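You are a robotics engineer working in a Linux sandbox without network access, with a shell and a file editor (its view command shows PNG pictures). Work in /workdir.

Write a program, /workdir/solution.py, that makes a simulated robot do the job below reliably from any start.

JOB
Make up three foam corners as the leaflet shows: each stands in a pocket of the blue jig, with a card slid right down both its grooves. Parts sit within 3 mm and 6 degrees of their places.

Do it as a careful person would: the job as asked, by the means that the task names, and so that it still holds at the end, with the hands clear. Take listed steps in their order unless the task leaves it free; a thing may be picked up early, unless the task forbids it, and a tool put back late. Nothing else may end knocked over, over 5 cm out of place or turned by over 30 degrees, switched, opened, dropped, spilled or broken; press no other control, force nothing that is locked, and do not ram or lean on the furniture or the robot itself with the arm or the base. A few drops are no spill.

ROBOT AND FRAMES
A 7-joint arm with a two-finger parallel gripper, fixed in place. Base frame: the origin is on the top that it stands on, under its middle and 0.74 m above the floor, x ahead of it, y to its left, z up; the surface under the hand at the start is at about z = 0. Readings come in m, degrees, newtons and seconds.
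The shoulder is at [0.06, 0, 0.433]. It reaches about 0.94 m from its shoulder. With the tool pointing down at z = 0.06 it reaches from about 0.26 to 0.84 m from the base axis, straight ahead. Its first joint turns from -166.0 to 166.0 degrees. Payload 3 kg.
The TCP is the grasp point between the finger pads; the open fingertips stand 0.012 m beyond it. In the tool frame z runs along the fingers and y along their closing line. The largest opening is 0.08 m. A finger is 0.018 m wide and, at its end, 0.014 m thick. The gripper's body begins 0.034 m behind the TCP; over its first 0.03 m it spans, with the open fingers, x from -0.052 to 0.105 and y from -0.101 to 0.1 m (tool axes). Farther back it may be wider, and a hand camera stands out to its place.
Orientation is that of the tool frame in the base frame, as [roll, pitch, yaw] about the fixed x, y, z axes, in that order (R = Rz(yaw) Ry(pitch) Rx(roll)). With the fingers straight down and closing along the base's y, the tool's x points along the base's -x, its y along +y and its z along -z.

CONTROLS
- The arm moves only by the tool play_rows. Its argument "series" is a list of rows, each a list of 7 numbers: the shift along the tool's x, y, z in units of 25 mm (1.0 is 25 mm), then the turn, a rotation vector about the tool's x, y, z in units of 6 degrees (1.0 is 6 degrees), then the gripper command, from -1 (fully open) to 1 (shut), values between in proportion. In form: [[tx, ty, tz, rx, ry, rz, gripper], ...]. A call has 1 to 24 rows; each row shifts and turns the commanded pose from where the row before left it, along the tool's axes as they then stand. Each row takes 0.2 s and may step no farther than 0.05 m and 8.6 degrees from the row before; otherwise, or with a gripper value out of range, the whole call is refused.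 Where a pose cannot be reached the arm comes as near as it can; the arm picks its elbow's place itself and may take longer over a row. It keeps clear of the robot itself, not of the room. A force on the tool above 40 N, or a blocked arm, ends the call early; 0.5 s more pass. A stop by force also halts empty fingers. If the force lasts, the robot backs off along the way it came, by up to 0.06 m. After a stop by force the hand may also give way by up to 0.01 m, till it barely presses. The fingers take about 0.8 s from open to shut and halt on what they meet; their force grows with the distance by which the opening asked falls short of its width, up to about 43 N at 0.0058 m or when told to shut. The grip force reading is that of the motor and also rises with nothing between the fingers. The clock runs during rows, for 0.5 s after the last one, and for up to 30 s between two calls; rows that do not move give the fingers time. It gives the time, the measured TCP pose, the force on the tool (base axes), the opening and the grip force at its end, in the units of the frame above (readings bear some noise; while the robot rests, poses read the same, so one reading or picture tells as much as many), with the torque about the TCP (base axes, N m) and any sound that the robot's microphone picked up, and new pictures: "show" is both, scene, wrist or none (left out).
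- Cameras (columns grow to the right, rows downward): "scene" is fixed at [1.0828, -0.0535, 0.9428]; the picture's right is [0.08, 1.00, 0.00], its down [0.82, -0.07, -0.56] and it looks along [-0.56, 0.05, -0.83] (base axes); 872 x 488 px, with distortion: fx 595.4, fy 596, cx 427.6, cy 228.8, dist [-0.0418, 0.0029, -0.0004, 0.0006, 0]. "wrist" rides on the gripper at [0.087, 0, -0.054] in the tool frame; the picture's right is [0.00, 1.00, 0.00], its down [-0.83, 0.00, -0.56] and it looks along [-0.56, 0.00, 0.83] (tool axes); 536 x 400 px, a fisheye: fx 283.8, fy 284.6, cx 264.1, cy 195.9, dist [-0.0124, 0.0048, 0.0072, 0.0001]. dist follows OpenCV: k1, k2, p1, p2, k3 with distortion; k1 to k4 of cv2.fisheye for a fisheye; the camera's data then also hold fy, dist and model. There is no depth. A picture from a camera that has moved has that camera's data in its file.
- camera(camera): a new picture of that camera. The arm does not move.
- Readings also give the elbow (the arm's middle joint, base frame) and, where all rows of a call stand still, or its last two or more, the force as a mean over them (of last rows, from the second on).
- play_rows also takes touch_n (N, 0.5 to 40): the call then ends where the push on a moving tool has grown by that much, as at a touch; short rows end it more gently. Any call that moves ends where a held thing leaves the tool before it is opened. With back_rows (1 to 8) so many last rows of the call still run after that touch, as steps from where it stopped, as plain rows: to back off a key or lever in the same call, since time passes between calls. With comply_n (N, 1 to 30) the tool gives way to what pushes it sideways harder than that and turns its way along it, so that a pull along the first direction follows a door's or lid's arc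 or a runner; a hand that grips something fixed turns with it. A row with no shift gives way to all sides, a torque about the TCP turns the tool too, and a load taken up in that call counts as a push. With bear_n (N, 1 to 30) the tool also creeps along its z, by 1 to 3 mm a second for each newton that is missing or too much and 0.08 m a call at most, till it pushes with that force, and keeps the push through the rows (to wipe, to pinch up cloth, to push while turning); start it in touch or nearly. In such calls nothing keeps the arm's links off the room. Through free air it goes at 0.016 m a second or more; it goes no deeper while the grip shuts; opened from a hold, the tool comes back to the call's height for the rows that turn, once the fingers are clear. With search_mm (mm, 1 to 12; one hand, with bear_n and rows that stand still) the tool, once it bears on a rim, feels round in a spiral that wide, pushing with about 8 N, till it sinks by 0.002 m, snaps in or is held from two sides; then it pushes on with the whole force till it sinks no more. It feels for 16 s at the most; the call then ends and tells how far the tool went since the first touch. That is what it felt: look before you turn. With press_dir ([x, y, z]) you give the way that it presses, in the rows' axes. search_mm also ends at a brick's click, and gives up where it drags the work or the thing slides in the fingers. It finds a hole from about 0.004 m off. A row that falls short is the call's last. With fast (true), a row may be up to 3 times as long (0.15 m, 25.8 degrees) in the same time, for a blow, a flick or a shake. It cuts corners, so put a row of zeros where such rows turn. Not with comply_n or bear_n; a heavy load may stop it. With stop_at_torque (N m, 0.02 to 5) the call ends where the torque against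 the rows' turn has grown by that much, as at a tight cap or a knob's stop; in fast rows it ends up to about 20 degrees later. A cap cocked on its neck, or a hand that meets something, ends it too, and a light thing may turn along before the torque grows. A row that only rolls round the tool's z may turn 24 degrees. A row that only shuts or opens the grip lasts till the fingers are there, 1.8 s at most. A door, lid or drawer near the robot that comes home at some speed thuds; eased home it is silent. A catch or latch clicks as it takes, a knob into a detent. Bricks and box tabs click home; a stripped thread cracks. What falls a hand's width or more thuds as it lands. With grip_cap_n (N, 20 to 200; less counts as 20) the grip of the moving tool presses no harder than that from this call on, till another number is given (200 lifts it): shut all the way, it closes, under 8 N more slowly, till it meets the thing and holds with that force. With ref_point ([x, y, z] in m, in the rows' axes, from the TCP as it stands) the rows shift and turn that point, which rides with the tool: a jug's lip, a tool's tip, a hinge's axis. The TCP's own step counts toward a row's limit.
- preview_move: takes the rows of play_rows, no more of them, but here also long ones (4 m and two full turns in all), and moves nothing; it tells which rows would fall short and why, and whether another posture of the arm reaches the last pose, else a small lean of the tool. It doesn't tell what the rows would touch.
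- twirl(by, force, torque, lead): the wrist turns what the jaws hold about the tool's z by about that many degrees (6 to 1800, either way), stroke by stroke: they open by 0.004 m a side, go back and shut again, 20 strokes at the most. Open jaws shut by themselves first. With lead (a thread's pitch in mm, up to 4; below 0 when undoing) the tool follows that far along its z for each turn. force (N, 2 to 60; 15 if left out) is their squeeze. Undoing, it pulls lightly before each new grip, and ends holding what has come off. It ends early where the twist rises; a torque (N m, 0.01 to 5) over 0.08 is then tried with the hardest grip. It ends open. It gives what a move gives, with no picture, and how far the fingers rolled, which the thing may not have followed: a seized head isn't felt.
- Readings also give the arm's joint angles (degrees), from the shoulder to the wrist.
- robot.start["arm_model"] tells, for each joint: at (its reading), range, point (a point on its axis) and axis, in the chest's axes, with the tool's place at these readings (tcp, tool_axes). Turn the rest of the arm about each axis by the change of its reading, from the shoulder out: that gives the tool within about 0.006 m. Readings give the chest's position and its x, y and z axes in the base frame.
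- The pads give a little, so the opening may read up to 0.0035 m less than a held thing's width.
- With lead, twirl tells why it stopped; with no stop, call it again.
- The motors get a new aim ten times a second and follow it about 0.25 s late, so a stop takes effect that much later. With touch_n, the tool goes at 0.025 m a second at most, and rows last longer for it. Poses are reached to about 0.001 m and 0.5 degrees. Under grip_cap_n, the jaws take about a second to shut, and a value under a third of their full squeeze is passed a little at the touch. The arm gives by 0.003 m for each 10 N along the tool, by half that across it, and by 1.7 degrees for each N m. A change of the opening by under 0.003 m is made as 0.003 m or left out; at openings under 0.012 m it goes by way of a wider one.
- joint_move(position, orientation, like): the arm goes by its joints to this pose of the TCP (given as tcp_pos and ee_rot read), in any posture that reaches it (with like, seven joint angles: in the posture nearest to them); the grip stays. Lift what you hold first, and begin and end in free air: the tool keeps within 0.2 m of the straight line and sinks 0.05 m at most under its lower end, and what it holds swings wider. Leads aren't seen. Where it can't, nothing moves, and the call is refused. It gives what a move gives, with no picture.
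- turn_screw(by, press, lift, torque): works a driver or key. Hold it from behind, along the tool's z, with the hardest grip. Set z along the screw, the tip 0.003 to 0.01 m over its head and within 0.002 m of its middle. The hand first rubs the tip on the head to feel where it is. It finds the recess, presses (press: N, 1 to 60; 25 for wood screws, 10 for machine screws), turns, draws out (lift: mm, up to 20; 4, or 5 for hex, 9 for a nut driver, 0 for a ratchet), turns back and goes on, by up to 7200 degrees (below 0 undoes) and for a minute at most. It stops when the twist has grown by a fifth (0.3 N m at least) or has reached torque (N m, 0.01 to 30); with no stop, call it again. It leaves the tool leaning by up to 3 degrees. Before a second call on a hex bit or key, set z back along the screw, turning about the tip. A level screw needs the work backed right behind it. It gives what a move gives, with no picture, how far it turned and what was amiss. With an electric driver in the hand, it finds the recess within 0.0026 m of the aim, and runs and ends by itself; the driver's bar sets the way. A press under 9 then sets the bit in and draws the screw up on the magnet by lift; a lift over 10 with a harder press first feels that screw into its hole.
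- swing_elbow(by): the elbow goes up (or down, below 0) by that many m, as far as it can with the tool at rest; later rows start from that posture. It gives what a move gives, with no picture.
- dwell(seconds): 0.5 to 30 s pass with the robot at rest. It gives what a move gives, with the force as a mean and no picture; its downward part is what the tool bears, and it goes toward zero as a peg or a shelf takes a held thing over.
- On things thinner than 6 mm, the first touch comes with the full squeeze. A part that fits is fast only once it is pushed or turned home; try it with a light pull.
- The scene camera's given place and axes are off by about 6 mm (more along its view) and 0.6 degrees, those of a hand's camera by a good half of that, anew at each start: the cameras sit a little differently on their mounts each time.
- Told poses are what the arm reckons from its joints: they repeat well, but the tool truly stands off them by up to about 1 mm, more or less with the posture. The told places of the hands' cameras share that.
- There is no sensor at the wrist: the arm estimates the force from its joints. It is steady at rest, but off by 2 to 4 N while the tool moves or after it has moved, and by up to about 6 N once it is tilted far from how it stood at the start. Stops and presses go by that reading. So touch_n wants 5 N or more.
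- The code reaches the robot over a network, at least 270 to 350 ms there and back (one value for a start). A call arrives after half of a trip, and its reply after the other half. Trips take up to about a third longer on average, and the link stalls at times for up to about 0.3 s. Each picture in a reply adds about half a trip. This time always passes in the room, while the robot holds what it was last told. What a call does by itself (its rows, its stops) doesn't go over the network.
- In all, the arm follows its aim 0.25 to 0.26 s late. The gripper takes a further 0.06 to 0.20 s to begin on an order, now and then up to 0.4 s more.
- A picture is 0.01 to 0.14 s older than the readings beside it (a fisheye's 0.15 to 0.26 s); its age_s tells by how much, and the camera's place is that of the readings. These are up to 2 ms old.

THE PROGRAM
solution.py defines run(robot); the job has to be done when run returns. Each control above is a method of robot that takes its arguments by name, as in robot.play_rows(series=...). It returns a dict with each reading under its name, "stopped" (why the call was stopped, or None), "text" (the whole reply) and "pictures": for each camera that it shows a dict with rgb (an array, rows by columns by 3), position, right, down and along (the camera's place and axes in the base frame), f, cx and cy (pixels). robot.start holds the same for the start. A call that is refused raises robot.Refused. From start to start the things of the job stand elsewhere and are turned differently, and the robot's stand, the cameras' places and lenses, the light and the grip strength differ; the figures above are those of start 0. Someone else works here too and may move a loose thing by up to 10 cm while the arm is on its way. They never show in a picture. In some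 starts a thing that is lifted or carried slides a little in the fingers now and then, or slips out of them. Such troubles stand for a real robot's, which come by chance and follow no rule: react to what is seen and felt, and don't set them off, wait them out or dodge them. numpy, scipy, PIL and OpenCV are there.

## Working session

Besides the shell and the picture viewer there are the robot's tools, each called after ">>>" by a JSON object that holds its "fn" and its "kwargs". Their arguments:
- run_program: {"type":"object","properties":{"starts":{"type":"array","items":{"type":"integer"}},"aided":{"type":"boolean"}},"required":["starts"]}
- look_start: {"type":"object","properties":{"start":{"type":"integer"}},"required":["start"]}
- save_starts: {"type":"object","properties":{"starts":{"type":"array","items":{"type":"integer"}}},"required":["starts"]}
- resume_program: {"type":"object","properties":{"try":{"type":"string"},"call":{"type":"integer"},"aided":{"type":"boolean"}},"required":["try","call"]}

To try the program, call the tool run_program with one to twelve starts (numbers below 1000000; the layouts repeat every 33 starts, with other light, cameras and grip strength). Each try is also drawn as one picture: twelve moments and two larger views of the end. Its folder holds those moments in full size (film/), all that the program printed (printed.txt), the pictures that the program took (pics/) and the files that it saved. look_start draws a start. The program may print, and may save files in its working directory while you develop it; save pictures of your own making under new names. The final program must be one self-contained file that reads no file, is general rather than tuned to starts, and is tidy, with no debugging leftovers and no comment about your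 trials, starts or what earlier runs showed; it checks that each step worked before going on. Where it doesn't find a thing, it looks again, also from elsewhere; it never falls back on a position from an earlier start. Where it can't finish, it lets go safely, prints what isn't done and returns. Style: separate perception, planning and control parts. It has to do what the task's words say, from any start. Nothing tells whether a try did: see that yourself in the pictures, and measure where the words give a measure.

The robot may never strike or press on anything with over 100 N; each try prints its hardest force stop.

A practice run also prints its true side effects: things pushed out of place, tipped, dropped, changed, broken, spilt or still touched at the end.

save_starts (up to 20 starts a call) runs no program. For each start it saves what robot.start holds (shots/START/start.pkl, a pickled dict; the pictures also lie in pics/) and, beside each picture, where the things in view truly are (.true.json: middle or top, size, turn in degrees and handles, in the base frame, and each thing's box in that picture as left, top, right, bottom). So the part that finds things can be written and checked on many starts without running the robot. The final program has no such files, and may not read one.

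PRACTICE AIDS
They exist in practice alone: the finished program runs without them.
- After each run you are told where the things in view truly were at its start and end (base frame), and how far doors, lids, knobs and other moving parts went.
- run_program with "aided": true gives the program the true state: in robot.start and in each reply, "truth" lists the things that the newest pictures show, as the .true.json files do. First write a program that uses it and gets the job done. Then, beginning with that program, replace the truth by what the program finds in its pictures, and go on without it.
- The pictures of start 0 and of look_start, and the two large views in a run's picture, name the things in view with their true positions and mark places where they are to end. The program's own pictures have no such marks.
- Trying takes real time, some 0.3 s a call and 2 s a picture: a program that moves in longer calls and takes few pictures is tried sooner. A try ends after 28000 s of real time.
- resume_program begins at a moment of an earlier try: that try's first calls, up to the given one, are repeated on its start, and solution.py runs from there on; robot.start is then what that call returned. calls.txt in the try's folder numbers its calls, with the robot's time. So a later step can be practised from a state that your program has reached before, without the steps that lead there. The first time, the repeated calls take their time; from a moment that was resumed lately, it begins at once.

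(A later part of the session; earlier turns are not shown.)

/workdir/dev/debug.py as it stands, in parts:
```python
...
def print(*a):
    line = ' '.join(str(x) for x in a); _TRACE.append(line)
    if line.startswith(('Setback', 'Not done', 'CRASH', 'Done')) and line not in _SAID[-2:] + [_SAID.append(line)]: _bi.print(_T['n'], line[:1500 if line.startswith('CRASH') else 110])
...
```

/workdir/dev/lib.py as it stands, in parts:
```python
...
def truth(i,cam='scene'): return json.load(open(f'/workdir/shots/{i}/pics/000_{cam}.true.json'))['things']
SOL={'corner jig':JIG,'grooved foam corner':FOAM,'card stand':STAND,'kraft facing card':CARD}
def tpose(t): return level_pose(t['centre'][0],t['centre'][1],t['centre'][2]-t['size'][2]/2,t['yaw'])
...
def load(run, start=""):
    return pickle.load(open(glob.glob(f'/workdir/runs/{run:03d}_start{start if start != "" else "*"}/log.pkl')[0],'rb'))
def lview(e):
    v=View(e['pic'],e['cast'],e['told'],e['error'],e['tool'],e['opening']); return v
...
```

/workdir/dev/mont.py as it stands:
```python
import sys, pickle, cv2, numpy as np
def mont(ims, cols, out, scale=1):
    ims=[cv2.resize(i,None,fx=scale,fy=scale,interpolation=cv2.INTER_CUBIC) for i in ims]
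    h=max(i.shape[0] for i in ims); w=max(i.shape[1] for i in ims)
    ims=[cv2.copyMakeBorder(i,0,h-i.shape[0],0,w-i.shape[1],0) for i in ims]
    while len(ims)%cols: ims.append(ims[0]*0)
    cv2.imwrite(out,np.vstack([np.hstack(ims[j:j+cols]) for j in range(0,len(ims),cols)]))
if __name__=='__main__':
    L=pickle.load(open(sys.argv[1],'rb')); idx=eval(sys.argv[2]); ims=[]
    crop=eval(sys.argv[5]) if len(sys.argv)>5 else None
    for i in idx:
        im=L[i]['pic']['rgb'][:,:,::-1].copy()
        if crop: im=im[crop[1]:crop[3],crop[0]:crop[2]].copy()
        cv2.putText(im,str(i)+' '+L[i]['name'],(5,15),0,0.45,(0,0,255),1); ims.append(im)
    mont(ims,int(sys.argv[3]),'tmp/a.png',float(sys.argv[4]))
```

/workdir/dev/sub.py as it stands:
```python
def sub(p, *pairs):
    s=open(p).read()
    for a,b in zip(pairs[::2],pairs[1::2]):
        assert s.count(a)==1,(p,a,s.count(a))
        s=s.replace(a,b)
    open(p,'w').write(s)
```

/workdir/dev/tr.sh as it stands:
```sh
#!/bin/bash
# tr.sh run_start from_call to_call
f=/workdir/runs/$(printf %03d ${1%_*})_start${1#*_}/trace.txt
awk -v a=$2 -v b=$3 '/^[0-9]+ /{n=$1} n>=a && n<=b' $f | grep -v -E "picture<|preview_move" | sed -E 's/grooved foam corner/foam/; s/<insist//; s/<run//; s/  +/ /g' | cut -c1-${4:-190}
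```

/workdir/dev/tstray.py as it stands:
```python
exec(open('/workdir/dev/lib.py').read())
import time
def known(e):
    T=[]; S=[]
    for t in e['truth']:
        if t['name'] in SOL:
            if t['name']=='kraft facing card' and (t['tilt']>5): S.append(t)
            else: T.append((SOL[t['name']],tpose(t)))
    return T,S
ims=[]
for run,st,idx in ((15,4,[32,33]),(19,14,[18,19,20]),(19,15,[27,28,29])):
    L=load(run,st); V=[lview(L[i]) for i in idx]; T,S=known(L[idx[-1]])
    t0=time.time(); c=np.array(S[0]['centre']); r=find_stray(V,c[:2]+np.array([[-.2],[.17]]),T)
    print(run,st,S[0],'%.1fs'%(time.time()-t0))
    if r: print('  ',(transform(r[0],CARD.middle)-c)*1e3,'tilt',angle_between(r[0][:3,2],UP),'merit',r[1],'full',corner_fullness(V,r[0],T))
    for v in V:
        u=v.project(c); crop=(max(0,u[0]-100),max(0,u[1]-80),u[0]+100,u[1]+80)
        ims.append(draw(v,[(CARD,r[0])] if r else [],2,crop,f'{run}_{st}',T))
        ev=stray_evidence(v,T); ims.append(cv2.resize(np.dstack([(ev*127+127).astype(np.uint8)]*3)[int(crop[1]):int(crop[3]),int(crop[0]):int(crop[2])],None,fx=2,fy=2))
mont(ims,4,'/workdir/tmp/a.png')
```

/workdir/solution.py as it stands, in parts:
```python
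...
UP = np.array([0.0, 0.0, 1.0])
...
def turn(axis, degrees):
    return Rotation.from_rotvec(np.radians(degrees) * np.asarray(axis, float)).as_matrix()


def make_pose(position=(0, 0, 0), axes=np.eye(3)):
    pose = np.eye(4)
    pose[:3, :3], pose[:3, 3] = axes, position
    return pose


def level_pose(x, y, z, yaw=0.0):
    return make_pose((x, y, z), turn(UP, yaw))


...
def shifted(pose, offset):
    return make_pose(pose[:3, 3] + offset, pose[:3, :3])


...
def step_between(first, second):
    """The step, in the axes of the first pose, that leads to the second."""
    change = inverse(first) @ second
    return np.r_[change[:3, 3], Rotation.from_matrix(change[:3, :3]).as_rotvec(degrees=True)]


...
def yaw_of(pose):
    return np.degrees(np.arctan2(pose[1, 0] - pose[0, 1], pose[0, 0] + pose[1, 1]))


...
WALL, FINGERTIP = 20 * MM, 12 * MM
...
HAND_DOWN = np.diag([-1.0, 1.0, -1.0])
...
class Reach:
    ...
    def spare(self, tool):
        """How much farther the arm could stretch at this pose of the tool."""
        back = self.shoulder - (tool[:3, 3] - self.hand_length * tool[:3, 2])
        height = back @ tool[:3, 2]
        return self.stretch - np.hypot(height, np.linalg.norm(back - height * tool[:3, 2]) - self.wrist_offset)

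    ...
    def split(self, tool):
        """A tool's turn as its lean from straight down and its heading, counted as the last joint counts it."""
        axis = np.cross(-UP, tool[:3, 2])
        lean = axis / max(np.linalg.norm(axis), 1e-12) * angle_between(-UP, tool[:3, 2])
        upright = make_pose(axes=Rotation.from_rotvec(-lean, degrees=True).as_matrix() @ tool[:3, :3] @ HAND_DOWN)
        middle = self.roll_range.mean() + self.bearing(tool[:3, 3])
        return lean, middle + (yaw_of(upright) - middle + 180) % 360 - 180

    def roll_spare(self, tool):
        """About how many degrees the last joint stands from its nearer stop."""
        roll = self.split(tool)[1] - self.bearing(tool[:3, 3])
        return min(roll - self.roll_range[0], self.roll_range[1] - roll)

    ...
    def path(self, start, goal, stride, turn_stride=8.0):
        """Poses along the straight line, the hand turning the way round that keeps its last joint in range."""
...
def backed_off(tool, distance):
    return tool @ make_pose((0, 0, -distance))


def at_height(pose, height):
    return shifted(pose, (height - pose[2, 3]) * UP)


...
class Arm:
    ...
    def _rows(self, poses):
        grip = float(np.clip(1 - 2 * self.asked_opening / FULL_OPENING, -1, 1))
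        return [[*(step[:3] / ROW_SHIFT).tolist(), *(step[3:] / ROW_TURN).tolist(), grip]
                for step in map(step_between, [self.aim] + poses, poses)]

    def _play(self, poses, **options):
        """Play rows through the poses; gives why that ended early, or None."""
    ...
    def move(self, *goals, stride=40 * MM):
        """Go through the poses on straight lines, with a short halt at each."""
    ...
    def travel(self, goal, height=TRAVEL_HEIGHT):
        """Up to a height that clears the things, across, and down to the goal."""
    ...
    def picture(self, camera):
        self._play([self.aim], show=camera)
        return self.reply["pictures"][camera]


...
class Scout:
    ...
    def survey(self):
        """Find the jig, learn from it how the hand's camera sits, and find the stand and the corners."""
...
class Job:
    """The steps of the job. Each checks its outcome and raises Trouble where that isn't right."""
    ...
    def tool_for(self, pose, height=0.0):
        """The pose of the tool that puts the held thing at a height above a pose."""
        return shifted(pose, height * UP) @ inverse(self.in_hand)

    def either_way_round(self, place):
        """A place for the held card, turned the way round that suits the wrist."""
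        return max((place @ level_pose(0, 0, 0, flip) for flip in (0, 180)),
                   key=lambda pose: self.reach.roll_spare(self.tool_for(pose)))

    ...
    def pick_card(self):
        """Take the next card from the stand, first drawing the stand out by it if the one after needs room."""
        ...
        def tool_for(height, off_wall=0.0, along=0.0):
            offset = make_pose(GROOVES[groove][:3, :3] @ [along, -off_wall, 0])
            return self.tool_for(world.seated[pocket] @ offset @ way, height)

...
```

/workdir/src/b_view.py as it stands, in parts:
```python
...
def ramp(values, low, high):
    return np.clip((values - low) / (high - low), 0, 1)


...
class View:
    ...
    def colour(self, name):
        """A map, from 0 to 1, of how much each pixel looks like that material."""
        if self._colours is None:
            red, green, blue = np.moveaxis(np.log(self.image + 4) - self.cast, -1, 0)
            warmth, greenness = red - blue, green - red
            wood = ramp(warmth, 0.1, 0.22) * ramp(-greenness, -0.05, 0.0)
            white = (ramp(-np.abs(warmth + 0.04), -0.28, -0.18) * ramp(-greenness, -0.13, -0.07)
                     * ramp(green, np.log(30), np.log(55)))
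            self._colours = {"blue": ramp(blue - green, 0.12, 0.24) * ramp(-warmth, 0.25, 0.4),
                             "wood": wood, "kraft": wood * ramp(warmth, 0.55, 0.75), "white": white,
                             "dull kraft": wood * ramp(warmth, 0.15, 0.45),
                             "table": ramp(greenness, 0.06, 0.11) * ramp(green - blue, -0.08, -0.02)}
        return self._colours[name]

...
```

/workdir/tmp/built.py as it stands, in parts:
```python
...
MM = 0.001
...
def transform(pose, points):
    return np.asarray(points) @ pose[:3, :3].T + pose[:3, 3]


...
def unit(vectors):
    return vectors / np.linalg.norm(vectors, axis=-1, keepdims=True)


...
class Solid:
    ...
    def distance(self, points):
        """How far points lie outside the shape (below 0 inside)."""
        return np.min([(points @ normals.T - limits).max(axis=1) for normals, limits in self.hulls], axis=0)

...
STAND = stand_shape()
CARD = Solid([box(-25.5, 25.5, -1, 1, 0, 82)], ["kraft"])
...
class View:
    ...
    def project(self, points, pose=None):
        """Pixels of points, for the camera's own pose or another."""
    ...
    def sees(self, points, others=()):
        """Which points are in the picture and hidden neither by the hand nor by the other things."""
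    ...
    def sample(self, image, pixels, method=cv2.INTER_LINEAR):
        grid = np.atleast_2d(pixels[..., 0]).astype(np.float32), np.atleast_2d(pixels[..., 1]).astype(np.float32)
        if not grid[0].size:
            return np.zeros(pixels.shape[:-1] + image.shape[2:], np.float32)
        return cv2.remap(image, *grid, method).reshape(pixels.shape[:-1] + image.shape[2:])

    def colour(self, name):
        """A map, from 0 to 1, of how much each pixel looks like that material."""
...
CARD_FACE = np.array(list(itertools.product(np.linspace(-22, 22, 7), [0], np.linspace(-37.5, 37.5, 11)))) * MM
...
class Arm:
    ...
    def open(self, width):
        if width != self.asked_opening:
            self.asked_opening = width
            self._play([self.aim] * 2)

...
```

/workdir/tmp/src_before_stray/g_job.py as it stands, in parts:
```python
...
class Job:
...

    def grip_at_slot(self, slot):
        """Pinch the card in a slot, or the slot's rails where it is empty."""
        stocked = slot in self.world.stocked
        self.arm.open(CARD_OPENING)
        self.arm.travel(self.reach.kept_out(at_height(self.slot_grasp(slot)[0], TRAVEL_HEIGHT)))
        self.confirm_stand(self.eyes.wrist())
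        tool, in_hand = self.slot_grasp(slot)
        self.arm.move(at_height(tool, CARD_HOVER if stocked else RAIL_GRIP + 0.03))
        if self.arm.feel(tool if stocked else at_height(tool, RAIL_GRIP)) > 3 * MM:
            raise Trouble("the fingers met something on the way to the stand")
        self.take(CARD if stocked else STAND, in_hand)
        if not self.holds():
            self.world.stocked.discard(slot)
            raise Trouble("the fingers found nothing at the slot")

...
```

View /workdir/tmp/a.png

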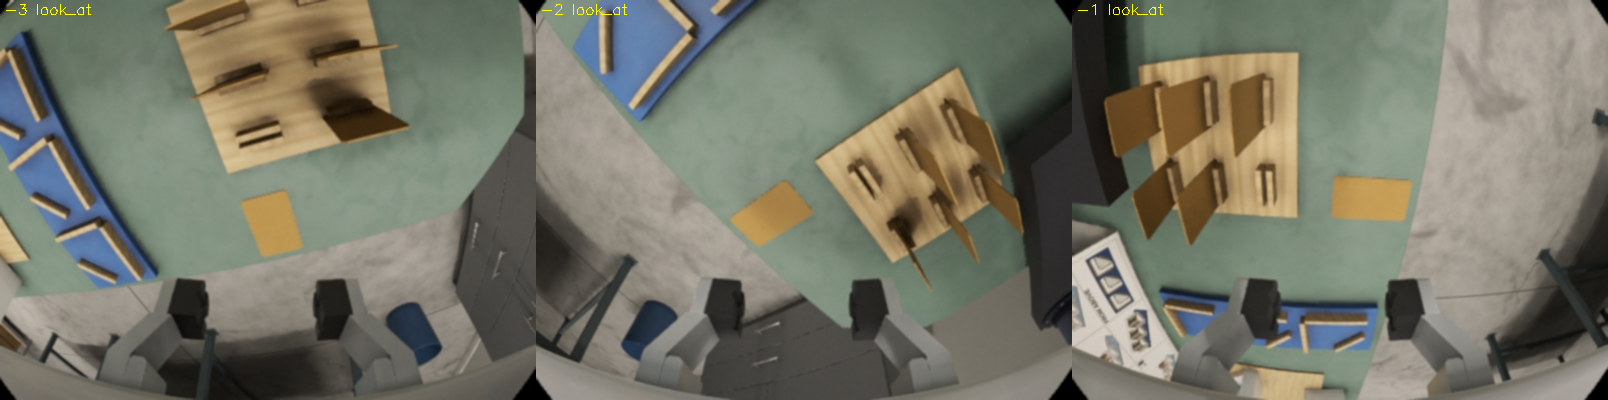

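```bash
cd /workdir; cat > tmp/t.py <<'E'
exec(open('/workdir/dev/lib.py').read())
L=load(20,2)
for e in L[-3:]:
    v=lview(e); px=v.project(np.array([[0.185,0.45+d,0.001] for d in (-.03,0,.03)]+[[.125,.287,.006],[.125,.31,.006],[.1,.36,.006]]))
    r,g,b=np.moveaxis(np.log(v.sample(v.image,px)+4)-v.cast,-1,0); print(r-b,r-g,np.exp(g).round(),v.sample(v.colour('kraft'),px),v.cast)
E
python3 tmp/t.py; python3 dev/tkraft.py
```

```text
[0.67 0.67 0.68 0.47 0.42 0.47] [0.17 0.17 0.17 0.16 0.14 0.17] [157. 156. 157. 122. 129. 107.] [0.61 0.6  0.64 0.   0.   0.06] [ 0.05  0.   -0.08]
[0.69 0.68 0.66 0.4  0.45 0.41] [0.2  0.19 0.17 0.12 0.14 0.12] [133. 139. 159. 157. 132. 145.] [0.72 0.63 0.53 0.   0.   0.  ] [ 0.05  0.   -0.08]
[0.69 0.67 0.67 0.45 0.81 0.36] [0.19 0.17 0.17 0.13 0.24 0.11] [151. 162. 164. 147. 102. 171.] [0.69 0.59 0.61 0.   1.   0.  ] [ 0.05  0.   -0.08]
1 wood 0.25 0.31 0.40 | stand cards 0.28 0.40 0.95 | groove card 0.56 0.64 0.68 | empty -0.06 -0.06 -0.05 | lum 5.19 4.87
2 wood 0.28 0.36 0.44 | stand cards 0.30 0.40 1.10 | groove card 0.78 0.81 0.84 | empty -0.05 -0.05 -0.03 | lum 5.02 4.79
5 wood 0.29 0.38 0.48 | stand cards 0.30 1.12 1.24 | groove card 0.73 0.77 0.79 | empty -0.05 -0.02 -0.00 | lum 5.05 3.98
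7 wood 0.37 0.43 0.52 | stand cards 0.39 1.13 1.27 | groove card 0.77 0.81 0.84 | empty -0.02 -0.01 0.00 | lum 4.86 3.77
8 wood 0.24 0.34 0.42 | stand cards 0.26 0.99 1.13 | groove card 0.67 0.73 0.76 | empty -0.06 -0.01 0.00 | lum 5.17 4.22
9 wood 0.24 0.34 0.46 | stand cards 0.28 1.07 1.19 | groove card 0.75 0.79 0.83 | empty -0.08 -0.07 -0.01 | lum 5.17 4.12
10 wood 0.34 0.41 0.48 | stand cards 0.35 1.08 1.25 | groove card 0.71 0.75 0.77 | empty -0.01 0.01 0.02 | lum 5.06 4.04
11 wood 0.29 0.37 0.63 | stand cards 0.31 1.10 1.19 | groove card 0.80 0.84 0.89 | empty -0.04 -0.02 -0.00 | lum 5.15 4.03
14 wood 0.34 0.41 0.48 | stand cards 0.30 1.06 1.14 | groove card - | empty -0.01 -0.00 0.01 | lum 5.15 4.08
15 wood 0.32 0.38 0.46 | stand cards 0.32 1.09 1.19 | groove card 0.56 0.65 0.71 | empty -0.05 -0.04 -0.03 | lum 4.93 3.84
16 wood 0.30 0.37 0.47 | stand cards 0.31 1.12 1.21 | groove card -0.03 -0.02 0.86 | empty -0.06 -0.05 -0.03 | lum 5.11 4.01
17 wood 0.29 0.37 0.47 | stand cards 0.28 1.05 1.15 | groove card 0.67 0.72 0.77 | empty -0.03 -0.03 -0.01 | lum 5.20 4.13
13 wood 0.31 0.37 0.45 | stand cards 0.39 0.76 0.93 | groove card 0.72 0.76 0.78 | empty -0.03 -0.02 -0.01 | lum 5.18 4.49
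6 wood 0.32 0.40 0.46 | stand cards 0.32 0.43 1.12 | groove card 0.67 0.74 0.78 | empty -0.02 0.01 0.03 | lum 5.10 4.93
0 wood 0.31 0.37 0.45 | stand cards 0.36 0.79 0.93 | groove card 0.74 0.79 0.83 | empty -0.06 -0.02 -0.01 | lum 5.06 4.48
4 wood 0.32 0.39 0.47 | stand cards 0.37 0.61 1.16 | groove card 0.71 0.75 0.79 | empty -0.01 0.01 0.02 | lum 5.09 4.50
12 wood 0.25 0.33 0.50 | stand cards 0.25 1.00 1.16 | groove card -0.02 -0.01 0.74 | empty -0.02 -0.01 -0.00 | lum 5.17 4.15
26 wood 0.30 0.38 0.48 | stand cards 0.30 1.02 1.15 | groove card 0.63 0.70 0.74 | empty -0.04 -0.03 -0.03 | lum 4.95 3.88
```

```bash
cd /workdir; cat > dev/tkraft2.py <<'E'
exec(open('/workdir/dev/lib.py').read())
def warm(v):
    r,g,b=np.moveaxis(np.log(v.image+4)-v.cast,-1,0); return np.dstack([r-b,r-g,g]).astype(np.float32)
pts=CARD_FACE*0.8+CARD.middle
gx=np.array([[x,y,6] for x in range(-80,81,5) for y in range(-80,81,5)])*MM; gx=gx[STAND.distance(gx+[0,0,.004])>.002]
ims=[]
for run,st in [(19,s) for s in (1,2,5,7,8,9,10,11,14,15,16,17)]+[(18,13),(18,6),(15,4),(20,2)]:
    L=load(run,st); W=[];K=[]
    for i,e in enumerate(L[:110]):
        if e['cam']!='wrist' or e['error'] is None or e['name'] not in ('look_at','grip_at_slot'): continue
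        ts=[t for t in e['truth'] if t['name']=='card stand']
        if not ts: continue
        v=lview(e); w=warm(v); s=tpose(ts[0]); cs=[(CARD,tpose(t)) for t in e['truth'] if 'facing' in t['name'] and t['tilt']<5]
        odd=[t for t in e['truth'] if 'facing' in t['name'] and t['tilt']>=5]
        p=transform(s,gx)
        if odd: p=p[np.linalg.norm(p-odd[0]['centre'],axis=1)>.09]
        pp=p[np.all([v.sees(p+d,cs+[(STAND,s)]) for d in ([0,0,.001],[.004,0,.001],[-.004,0,.001],[0,.004,.001],[0,-.004,.001])],axis=0)]
        W.append(v.sample(w,v.project(pp)))
        for k,(_,c) in enumerate(cs):
            if c[2,3]<.02 and abs(unit(v.eye-transform(c,CARD.middle))@c[:3,1])>.4:
                p=transform(c,pts); p=p[v.sees(p,cs[:k]+cs[k+1:]+[(STAND,s)])]; K.append(v.sample(w,v.project(p)))
        for t in odd:
            p=np.array(t['centre'])+np.random.normal(0,.004,(20,3))*[1,1,0]
            if t['tilt']>60: K.append(v.sample(w,v.project(p[v.sees(p,cs)])))
    im=np.full((300,400,3),255,np.uint8)
    for A,col in ((W,(0,160,0)),(K,(0,0,255))):
        if A:
            A=np.concatenate(A)
            for a in A[::max(1,len(A)//1500)]: cv2.circle(im,(int((a[2]-2.8)*140),int(300-a[0]*200)),0,col,-1)
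    for x in (3,4,5): cv2.line(im,(int((x-2.8)*140),0),(int((x-2.8)*140),300),(200,200,200))
    for y in (.5,1): cv2.line(im,(0,int(300-y*200)),(400,int(300-y*200)),(200,200,200))
    for g in np.arange(3,5.6,.02): cv2.circle(im,(int((g-2.8)*140),int(300-np.interp(g,[4.2,5.3],[.78,.47])*200)),0,(255,0,0),-1)
    cv2.putText(im,str(st),(4,14),0,.5,(0,0,0),1); ims.append(im)
mont(ims,4,'/workdir/tmp/a.png')
E
python3 dev/tkraft2.py
```

```text
(no output)
```

View /workdir/tmp/a.png

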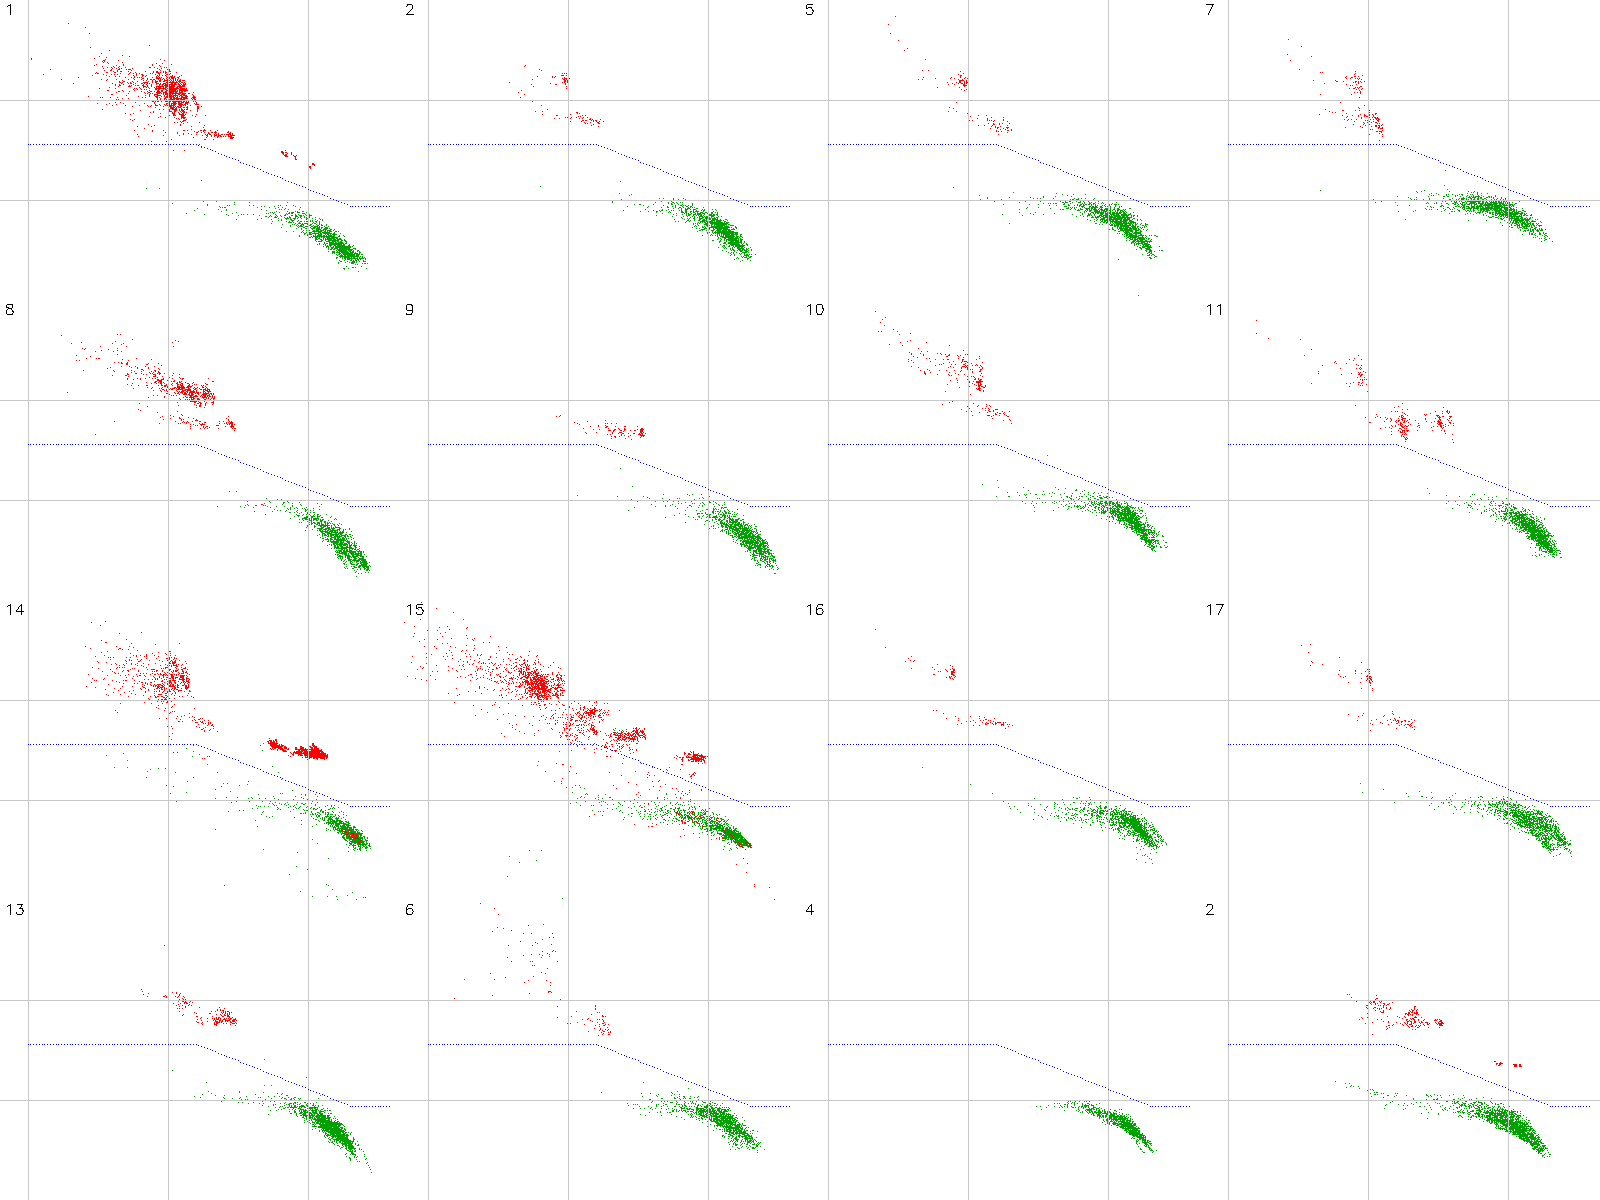

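```bash
cd /workdir; cat > tmp/e.py <<'E'
exec(open('dev/sub.py').read())
sub('src/b_view.py','''"kraft": wood * ramp(warmth, 0.55, 0.75), "white": white,
''','''"kraft": wood * ramp(beyond_wood, -0.05, 0.05), "white": white,
''','''            white = (ramp''','''            beyond_wood = warmth - np.interp(green, np.log([80, 135, 210]), [0.68, 0.6, 0.46]).astype(np.float32)
            white = (ramp''')
E
python3 tmp/e.py; sed -i "s/,'full',corner_fullness(V,r\[0\],T)//; s/(19,15,\[27,28,29\]))/(19,15,[27,28,29]),(20,2,[8,9,10]))/" dev/tstray.py; python3 dev/tstray.py; cat src/*.py dev/debug.py dev/exp5.py > solution.py
```

```text
15 4 {'name': 'kraft facing card', 'centre': [0.034, 0.377, 0.024], 'size': [0.051, 0.002, 0.082], 'yaw': -179.0, 'tilt': 115, 'foot_top_z': [0.006, 0.043]} 0.6s
   [-0.25 -0.32  0.84] tilt 65.8026742382774 merit 0.83125
19 14 {'name': 'kraft facing card', 'centre': [0.159, 0.338, 0.046], 'size': [0.051, 0.002, 0.082], 'yaw': 175.0, 'tilt': 12, 'foot_top_z': [0.006, 0.086]} 0.1s
19 15 {'name': 'kraft facing card', 'centre': [0.136, 0.413, 0.042], 'size': [0.051, 0.002, 0.082], 'yaw': -179.0, 'tilt': 31, 'foot_top_z': [0.006, 0.077]} 0.7s
   [ 0.54  0.66 -0.02] tilt 31.07446398454236 merit 0.8623853211009175
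20 2 {'name': 'kraft facing card', 'centre': [0.185, 0.45, 0.001], 'size': [0.051, 0.002, 0.082], 'yaw': 180.0, 'tilt': 90, 'foot_top_z': [0.0, 0.002]} 0.7s
   [ 0.14  0.49 -0.22] tilt 88.85212499936458 merit 0.9035714285714286
```

>>> {"fn": "run_program", "kwargs": {"starts": [2], "aided": true}}

```text
start 2: the program ran to its end; ended at 147 s after 60 calls; force stops 0; side effects: none; picture: runs/021_start2/film.png
truly, at the start (base frame, m): corner jig middle [0.421, 0.312, 0.015], turned 93.0 degrees; grooved foam corner middle [0.846, 0.168, 0.056], turned -16.0 degrees; kraft facing card middle [0.167, 0.344, 0.047], turned 180.0 degrees; kraft facing card middle [0.167, 0.285, 0.047], turned 180.0 degrees; grooved foam corner middle [0.655, 0.226, 0.056], turned -91.0 degrees; kraft facing card middle [0.167, 0.234, 0.047], turned 180.0 degrees; kraft facing card middle [0.083, 0.34, 0.047], turned 180.0 degrees; grooved foam corner middle [0.74, 0.416, 0.055], turned -6.0 degrees; kraft facing card middle [0.083, 0.285, 0.047], turned 180.0 degrees; kraft facing card middle [0.083, 0.23, 0.047], turned 180.0 degrees; card stand middle [0.125, 0.287, 0.012], turned 180.0 degrees; corner leaflet middle [0.464, -0.008, 0.133], turned 177.0 degrees
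truly, at the end (base frame, m): corner jig middle [0.421, 0.312, 0.015], turned 93.0 degrees; grooved foam corner middle [0.846, 0.168, 0.056], turned -16.0 degrees; kraft facing card middle [0.156, 0.457, 0.001], turned -177.0 degrees; kraft facing card middle [0.167, 0.285, 0.047], turned 180.0 degrees; grooved foam corner middle [0.655, 0.226, 0.056], turned -91.0 degrees; kraft facing card middle [0.167, 0.233, 0.047], turned 180.0 degrees; kraft facing card middle [0.083, 0.34, 0.047], turned 180.0 degrees; grooved foam corner middle [0.74, 0.416, 0.055], turned -6.0 degrees; kraft facing card middle [0.083, 0.285, 0.047], turned 180.0 degrees; kraft facing card middle [0.083, 0.23, 0.047], turned 180.0 degrees; card stand middle [0.125, 0.287, 0.012], turned 180.0 degrees
35 Done stray [ 60.6 -44.3   1.2] merit 0.89  err [0.4 0.7 0.2] 1.0 [([0.185, 0.456, 0.001], -180.0, 90)]
40 Done short 4.907436015853603 [185.3 441.9  13.9]
41 Done drag None [3.7, 1.6, 5.3] 
gripper_width: 0.0164
grasp_force: 0.0
joint angles: [81.0, 43.8, -0.1, 135.8,
48 Done stray [ 30.4 -42.5   0.9] merit 0.90  err [ 0.2  0.5 -0.1] -0.5 [([0.155, 0.458, 0.001], 180.0, 90)]
52 Done short 5.007136293943932 [155.4 443.6  14. ]
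53 Done drag None [-2.5, 1.0, 13.1] r_width: 0.0164
grasp_force: 0.1
joint angles: [76.6, 44.0, 0.3, 135.3, -5.1,
60 Done stray [ 31.6 -44.    0.7] merit 0.86  err [ 0.3 -0.1 -0.3] 0.2 [([0.156, 0.457, 0.001], -177.0, 90)]
```

```bash
cd /workdir; dev/tr.sh 21_2 36 42 230;  dev/tr.sh 21_2 49 54 230
```

```text
36 89s open n2 p[116.7 407.7 199.6] r[179.9, -4.1, -176.8] w16.4 F[1.1, 0.4, 0.0] q[ 98 6 -15 153 15 22 66] 
37 94s move<travel n18 p[185. 441.8 26.9] r[179.9, 0.0, -89.8] w16.4 F[0.2, 0.8, 0.3] q[ 76 42 0 136 9 3 -23] 
38 96s feel n9 p[185. 441.7 13.7] r[179.9, 0.0, -89.8] w16.4 F[0.2, 1.6, 1.5] q[ 76 44 0 134 9 2 -23] STOP stopped in row 9: the force on the tool changed by as much as was asked; the commanded pose now lies on the row's line, as 
39 97s feel n1 p[185.1 441.6 16.9] r[179.9, 0.0, -89.8] w16.4 F[-0.1, 1.3, 0.2] q[ 76 44 0 135 9 2 -23] 
40 99s feel n4 p[185.3 441.9 13.9] r[179.9, 0.0, -89.8] w16.4 F[0.0, 1.3, 1.3] q[ 76 44 0 134 9 2 -23] STOP stopped in row 4: the force on the tool changed by as much as was asked; the commanded pose now lies on the row's line, as
Done short 4.907436015853603 [185.3 441.9 13.9]
41 102s run n10 p[146.8 441.8 13.8] r[180.0, 0.1, -89.9] w16.4 F[3.7, 1.6, 5.3] q[ 81 44 0 136 10 0 -19] 
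Done drag None [3.7, 1.6, 5.3] 
gripper_width: 0.0164
grasp_force: 0.0
joint angles: [81.0, 43.8, -0.1, 135.8, 10.3, 0.3, -19.4]
elbow: [0.1039, 0.275, 0.604]
joints allow a turn about the tool's z of: [180.0, -250.0]
chest position: [-0.0001, -0.0001, 0.4329]
chest axes: [[1.0, 0.0, 0.0], [0.0, 1.0, 0.0001], [0.0, -0.0001, 1.0]]
42 103s move n1 p[145.9 441.2 41.3] r[179.9, 0.0, -89.8] w16.4 F[0.4, 1.5, -0.1] q[ 82 39 -1 139 10 3 -19] 
49 123s move<travel n18 p[155.1 443.4 26.6] r[-180.0, -0.1, -90.1] w16.4 F[0.7, 1.0, 1.2] q[ 80 42 0 136 10 2 -20] 
50 125s feel n9 p[155.1 444.1 13.8] r[-180.0, 0.0, -90.1] w16.4 F[0.2, 0.2, 1.7] q[ 80 44 0 135 10 1 -20] STOP stopped in row 8: the force on the tool changed by as much as was asked; the commanded pose now lies on the row's line,
51 126s feel n1 p[155.7 443.6 16.2] r[-180.0, 0.0, -90.1] w16.4 F[0.1, 0.5, -0.4] q[ 80 43 0 136 10 1 -20] 
52 128s feel n4 p[155.4 443.6 14. ] r[-180.0, 0.0, -90.1] w16.4 F[0.2, 0.7, 1.0] q[ 80 44 0 135 10 1 -20] STOP stopped in row 4: the force on the tool changed by as much as was asked; the commanded pose now lies on the row's line,
Done short 5.007136293943932 [155.4 443.6 14. ]
53 131s run n11 p[154.6 444.9 13.4] r[-179.9, 0.3, -60.2] w16.4 F[-2.5, 1.0, 13.1] q[ 77 44 0 135 -5 0 -38] 
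Done drag None [-2.5, 1.0, 13.1] r_width: 0.0164
grasp_force: 0.1
joint angles: [76.6, 44.0, 0.3, 135.3, -5.1, 0.5, -37.8]
elbow: [0.1241, 0.271, 0.6029]
joints allow a turn about the tool's z of: [210.0, -220.0]
chest position: [-0.0001, -0.0002, 0.4329]
chest axes: [[1.0, 0.0, 0.0001], [0.0, 1.0, 0.0002], [-0.0001, -0.0002, 1.0]]
54 132s move n1 p[155.2 442.1 38.4] r[179.9, 0.1, -60.1] w16.4 F[1.2, 1.7, -1.1] q[ 76 39 1 138 -5 3 -38] 
```

```bash
cd /workdir; cat > dev/exp5.py <<'E'

def _run(robot):
    job=Job(robot); arm,world,scout,reach=job.arm,job.world,job.scout,job.reach
    scout.survey(); job.pick_card()
    E=world.edge
    spot=E@make_pose((0.14,-0.11,0.0))
    place=job.either_way_round(spot)
    arm.travel(job.tool_for(place,0.003))
    arm.open(0.04); job.held=None
    arm.move(shifted(arm.aim,E[:3,1]*0.035)); arm.move(backed_off(arm.aim,0.05))
    def state(name):
        arm.move(at_height(arm.aim,0.13)); arm.picture('wrist')
        t=[t for t in _T['truth'] if 'facing' in t['name'] and t['tilt']>5][0]
        c=level_pose(*t['centre'][:2],0,(t['yaw']-yaw_of(E)+90)%180-90+yaw_of(E))
        print('Done',name,step_between(E,c)[[0,1,5]]*[1e3,1e3,1],t['tilt']); return c
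    def drag(c,at,yaw,opening,move,force,z=0.002,bear=True):
        tool=c@make_pose([*at,FINGERTIP+z],turn(UP,yaw)@HAND_DOWN)
        arm.open(opening); arm.travel(shifted(tool,0.012*UP),0.06); arm.move(shifted(tool,0.002*UP))
        arm._play([arm.aim]*5,bear_n=force); arm.aim=arm.tool; z0=arm.tool[2,3]
        if not bear: arm.move(shifted(arm.aim,0.0005*UP))
        goal=shifted(arm.aim,c[:3,:3]@[move[0],move[1],0]); goal[:3,:3]=turn(UP,move[2])@goal[:3,:3]
        print('Done drag z %.1f'%(z0*1e3),arm._play(reach.path(arm.aim,goal,4*MM,3),**({'bear_n':force} if bear else {})),arm.reply['ft_force'])
        arm.aim=arm.tool
    c=state('start')
    drag(c,(0,0),90,0.016,(0,-0.03,0),8); c=state('pressed first -30 y')
    drag(c,(0,0),0,0.046,(0,0,30),8); c=state('wide turn 30')
    drag(c,(0,0),90,0.055,(0,0,-30),6,0,False); c=state('caged turn -30')
    drag(c,(0,0.03),90,0.0,(0.03,0,0),8); c=state('trailer 30 x')
    drag(c,(0.038,0),0,0.0,(-0.03,0,0),6,0,False); c=state('pushed -26 x')
    for _ in range(2):
        s=step_between(E,c); want=E@make_pose((s[0],-0.011,0)); d=step_between(c,want)
        drag(c,(0,-0.02),90,0.016,(d[0],d[1],0),8); c=state('to edge')
    for up in (1,-1):
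        way=-c[:3,1]; tool=make_pose(c[:3,3]+0.033*c[:3,1]+0.001*UP,np.c_[np.cross(up*UP,way),up*UP,way])
        pre=shifted(backed_off(tool,0.05),0.16*UP)
        print('Done preview',up,robot.preview_move(series=arm._rows([at_height(arm.aim,0.25),pre,backed_off(tool,0.05),tool]))['text'][:600].replace('\n',' | '))
        print(robot.preview_move(series=arm._rows([at_height(arm.aim,0.25),pre,backed_off(tool,0.05),tool]))['text'])
        print('split',reach.split(tool),reach.roll_spare(tool),reach.spare(tool))
E
cat src/*.py dev/debug.py dev/exp5.py > solution.py
```

```text
(no output)
```

>>> {"fn": "run_program", "kwargs": {"starts": [2], "aided": true}}

```text
start 2: the program ran to its end; ended at 164 s after 83 calls; force stops 0; side effects: none; picture: runs/022_start2/film.png
truly, at the start (base frame, m): corner jig middle [0.421, 0.312, 0.015], turned 93.0 degrees; grooved foam corner middle [0.846, 0.168, 0.056], turned -16.0 degrees; kraft facing card middle [0.167, 0.344, 0.047], turned 180.0 degrees; kraft facing card middle [0.167, 0.285, 0.047], turned 180.0 degrees; grooved foam corner middle [0.655, 0.226, 0.056], turned -91.0 degrees; kraft facing card middle [0.167, 0.234, 0.047], turned 180.0 degrees; kraft facing card middle [0.083, 0.34, 0.047], turned 180.0 degrees; grooved foam corner middle [0.74, 0.416, 0.055], turned -6.0 degrees; kraft facing card middle [0.083, 0.285, 0.047], turned 180.0 degrees; kraft facing card middle [0.083, 0.23, 0.047], turned 180.0 degrees; card stand middle [0.125, 0.287, 0.012], turned 180.0 degrees; corner leaflet middle [0.464, -0.008, 0.133], turned 177.0 degrees
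truly, at the end (base frame, m): corner jig middle [0.421, 0.312, 0.015], turned 93.0 degrees; grooved foam corner middle [0.846, 0.168, 0.056], turned -16.0 degrees; kraft facing card middle [0.269, 0.489, 0.001], turned 174.0 degrees; kraft facing card middle [0.167, 0.286, 0.047], turned -180.0 degrees; grooved foam corner middle [0.655, 0.226, 0.056], turned -91.0 degrees; kraft facing card middle [0.167, 0.234, 0.047], turned -180.0 degrees; kraft facing card middle [0.083, 0.341, 0.047], turned -180.0 degrees; grooved foam corner middle [0.74, 0.416, 0.055], turned -6.0 degrees; kraft facing card middle [0.083, 0.286, 0.047], turned -180.0 degrees; kraft facing card middle [0.083, 0.231, 0.047], turned -180.0 degrees; card stand middle [0.125, 0.287, 0.012], turned -180.0 degrees
30 Done start [139.2 -63.9  -0.1] 90
35 Done drag z 13.7 None [0.8, 4.9, 7.6]
37 Done pressed first -30 y [140.2 -89.9  -0.1] 90
42 Done drag z 13.8 None [-0.3, 1.6, 6.5]
44 Done wide turn 30 [142.2 -90.   11.9] 90
50 Done drag z 12.3 None [0.3, -0.8, 3.1]
52 Done caged turn -30 [142.2 -90.   -6.1] 90
57 Done drag z 13.6 None [-4.2, 1.4, 7.9]
59 Done trailer 30 x [170.2 -93.   -6.1] 90
64 Done drag z 12.3 None [2.0, 1.1, 4.1]
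66 Done pushed -26 x [143.2 -90.   -6.1] 90
71 Done drag z 13.7 None [0.9, -3.2, 8.4]
73 Done to edge [144.3 -21.   -6.1] 90
77 Done drag z 13.7 None [0.4, -2.8, 7.9]
79 Done to edge [144.3 -12.   -6.1] 90
80 Done preview 1 would fall short: row 2, 3, 4 (row 2: the arm is stretched; short by 0.048 m and 42.0 degrees; 
82 Done preview -1 would fall short: row 2, 3, 4 (row 2: the arm is stretched; short by 0.037 m and 33.0 degrees;
```

```bash
cd /workdir; tail -22 runs/022_start2/trace.txt | cut -c1-600
```

```text
Done drag z 13.7 None [0.9, -3.2, 8.4]
72 152s move<state<run n3 p[266.  467.9 127.2] r[-179.9, 0.1, -95.7] w16.1 F[0.5, 0.7, -0.4] q[ 86  30 -16 132  23  20 -35]  
73 153s picture<state<run n1 p[266.2 468.3 127.1] r[-179.9, 0.0, -95.7] w16.1 F[0.4, 0.7, -0.5] q[ 86  30 -16 132  23  20 -35]  
Done to edge [144.3 -21.   -6.1] 90
74 155s move<travel<drag n4 p[266.8 461.3  25.2] r[-179.9, 0.0, -96.2] w16.1 F[-0.6, 0.8, 0.7] q[ 78  46  -8 126  30  10 -40]  
75 156s move<drag<run n1 p[267.8 460.1  14.3] r[-179.9, 0.0, -96.2] w16.1 F[0.9, 1.0, 0.5] q[ 77  47  -7 125  30  10 -41]  
76 158s drag<run n5 p[267.4 460.4  13.7] r[-179.9, 0.1, -96.2] w16.1 F[1.3, -0.5, 8.0] q[ 77  47  -6 125  30   9 -41]  
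77 159s drag<run n3 p[267.4 470.2  13.6] r[-179.9, 0.1, -96.3] w15.9 F[0.4, -2.8, 7.9] q[ 78  48  -7 123  29  11 -40]  
Done drag z 13.7 None [0.4, -2.8, 7.9]
78 161s move<state<run n3 p[266.9 470.2 127. ] r[-179.9, 0.0, -96.2] w16.1 F[0.7, 2.1, -0.5] q[ 85  30 -16 132  22  20 -34]  
79 162s picture<state<run n1 p[267.4 470.3 127.1] r[-179.9, 0.0, -96.2] w16.1 F[0.7, 1.5, -0.3] q[ 85  30 -16 132  22  20 -34]  
Done to edge [144.3 -12.   -6.1] 90
80 preview_move would fall short: row 2, 3, 4 (row 2: the arm is stretched; short by 0.048 m and 42.0 degrees; no clear posture reaches the last pose from here)
Done preview 1 would fall short: row 2, 3, 4 (row 2: the arm is stretched; short by 0.048 m and 42.0 degrees; no clear posture reaches the last pose from here)
81 preview_move would fall short: row 2, 3, 4 (row 2: the arm is stretched; short by 0.048 m and 42.0 degrees; no clear posture reaches the last pose from here)
would fall short: row 2, 3, 4 (row 2: the arm is stretched; short by 0.048 m and 42.0 degrees; no clear posture reaches the last pose from here)
split (array([-89.5,   9.4,   0. ]), np.float64(174.0)) 102.84159330932638 -0.1160695558916005
82 preview_move would fall short: row 2, 3, 4 (row 2: the arm is stretched; short by 0.037 m and 33.0 degrees; no clear posture reaches the last pose from here)
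Done preview -1 would fall short: row 2, 3, 4 (row 2: the arm is stretched; short by 0.037 m and 33.0 degrees; no clear posture reaches the last pose from here)
83 preview_move would fall short: row 2, 3, 4 (row 2: the arm is stretched; short by 0.037 m and 33.0 degrees; no clear posture reaches the last pose from here)
would fall short: row 2, 3, 4 (row 2: the arm is stretched; short by 0.037 m and 33.0 degrees; no clear posture reaches the last pose from here)
split (array([-89.5,   9.4,   0. ]), np.float64(-6.0)) 45.158406690673615 -0.1160695558916005
```

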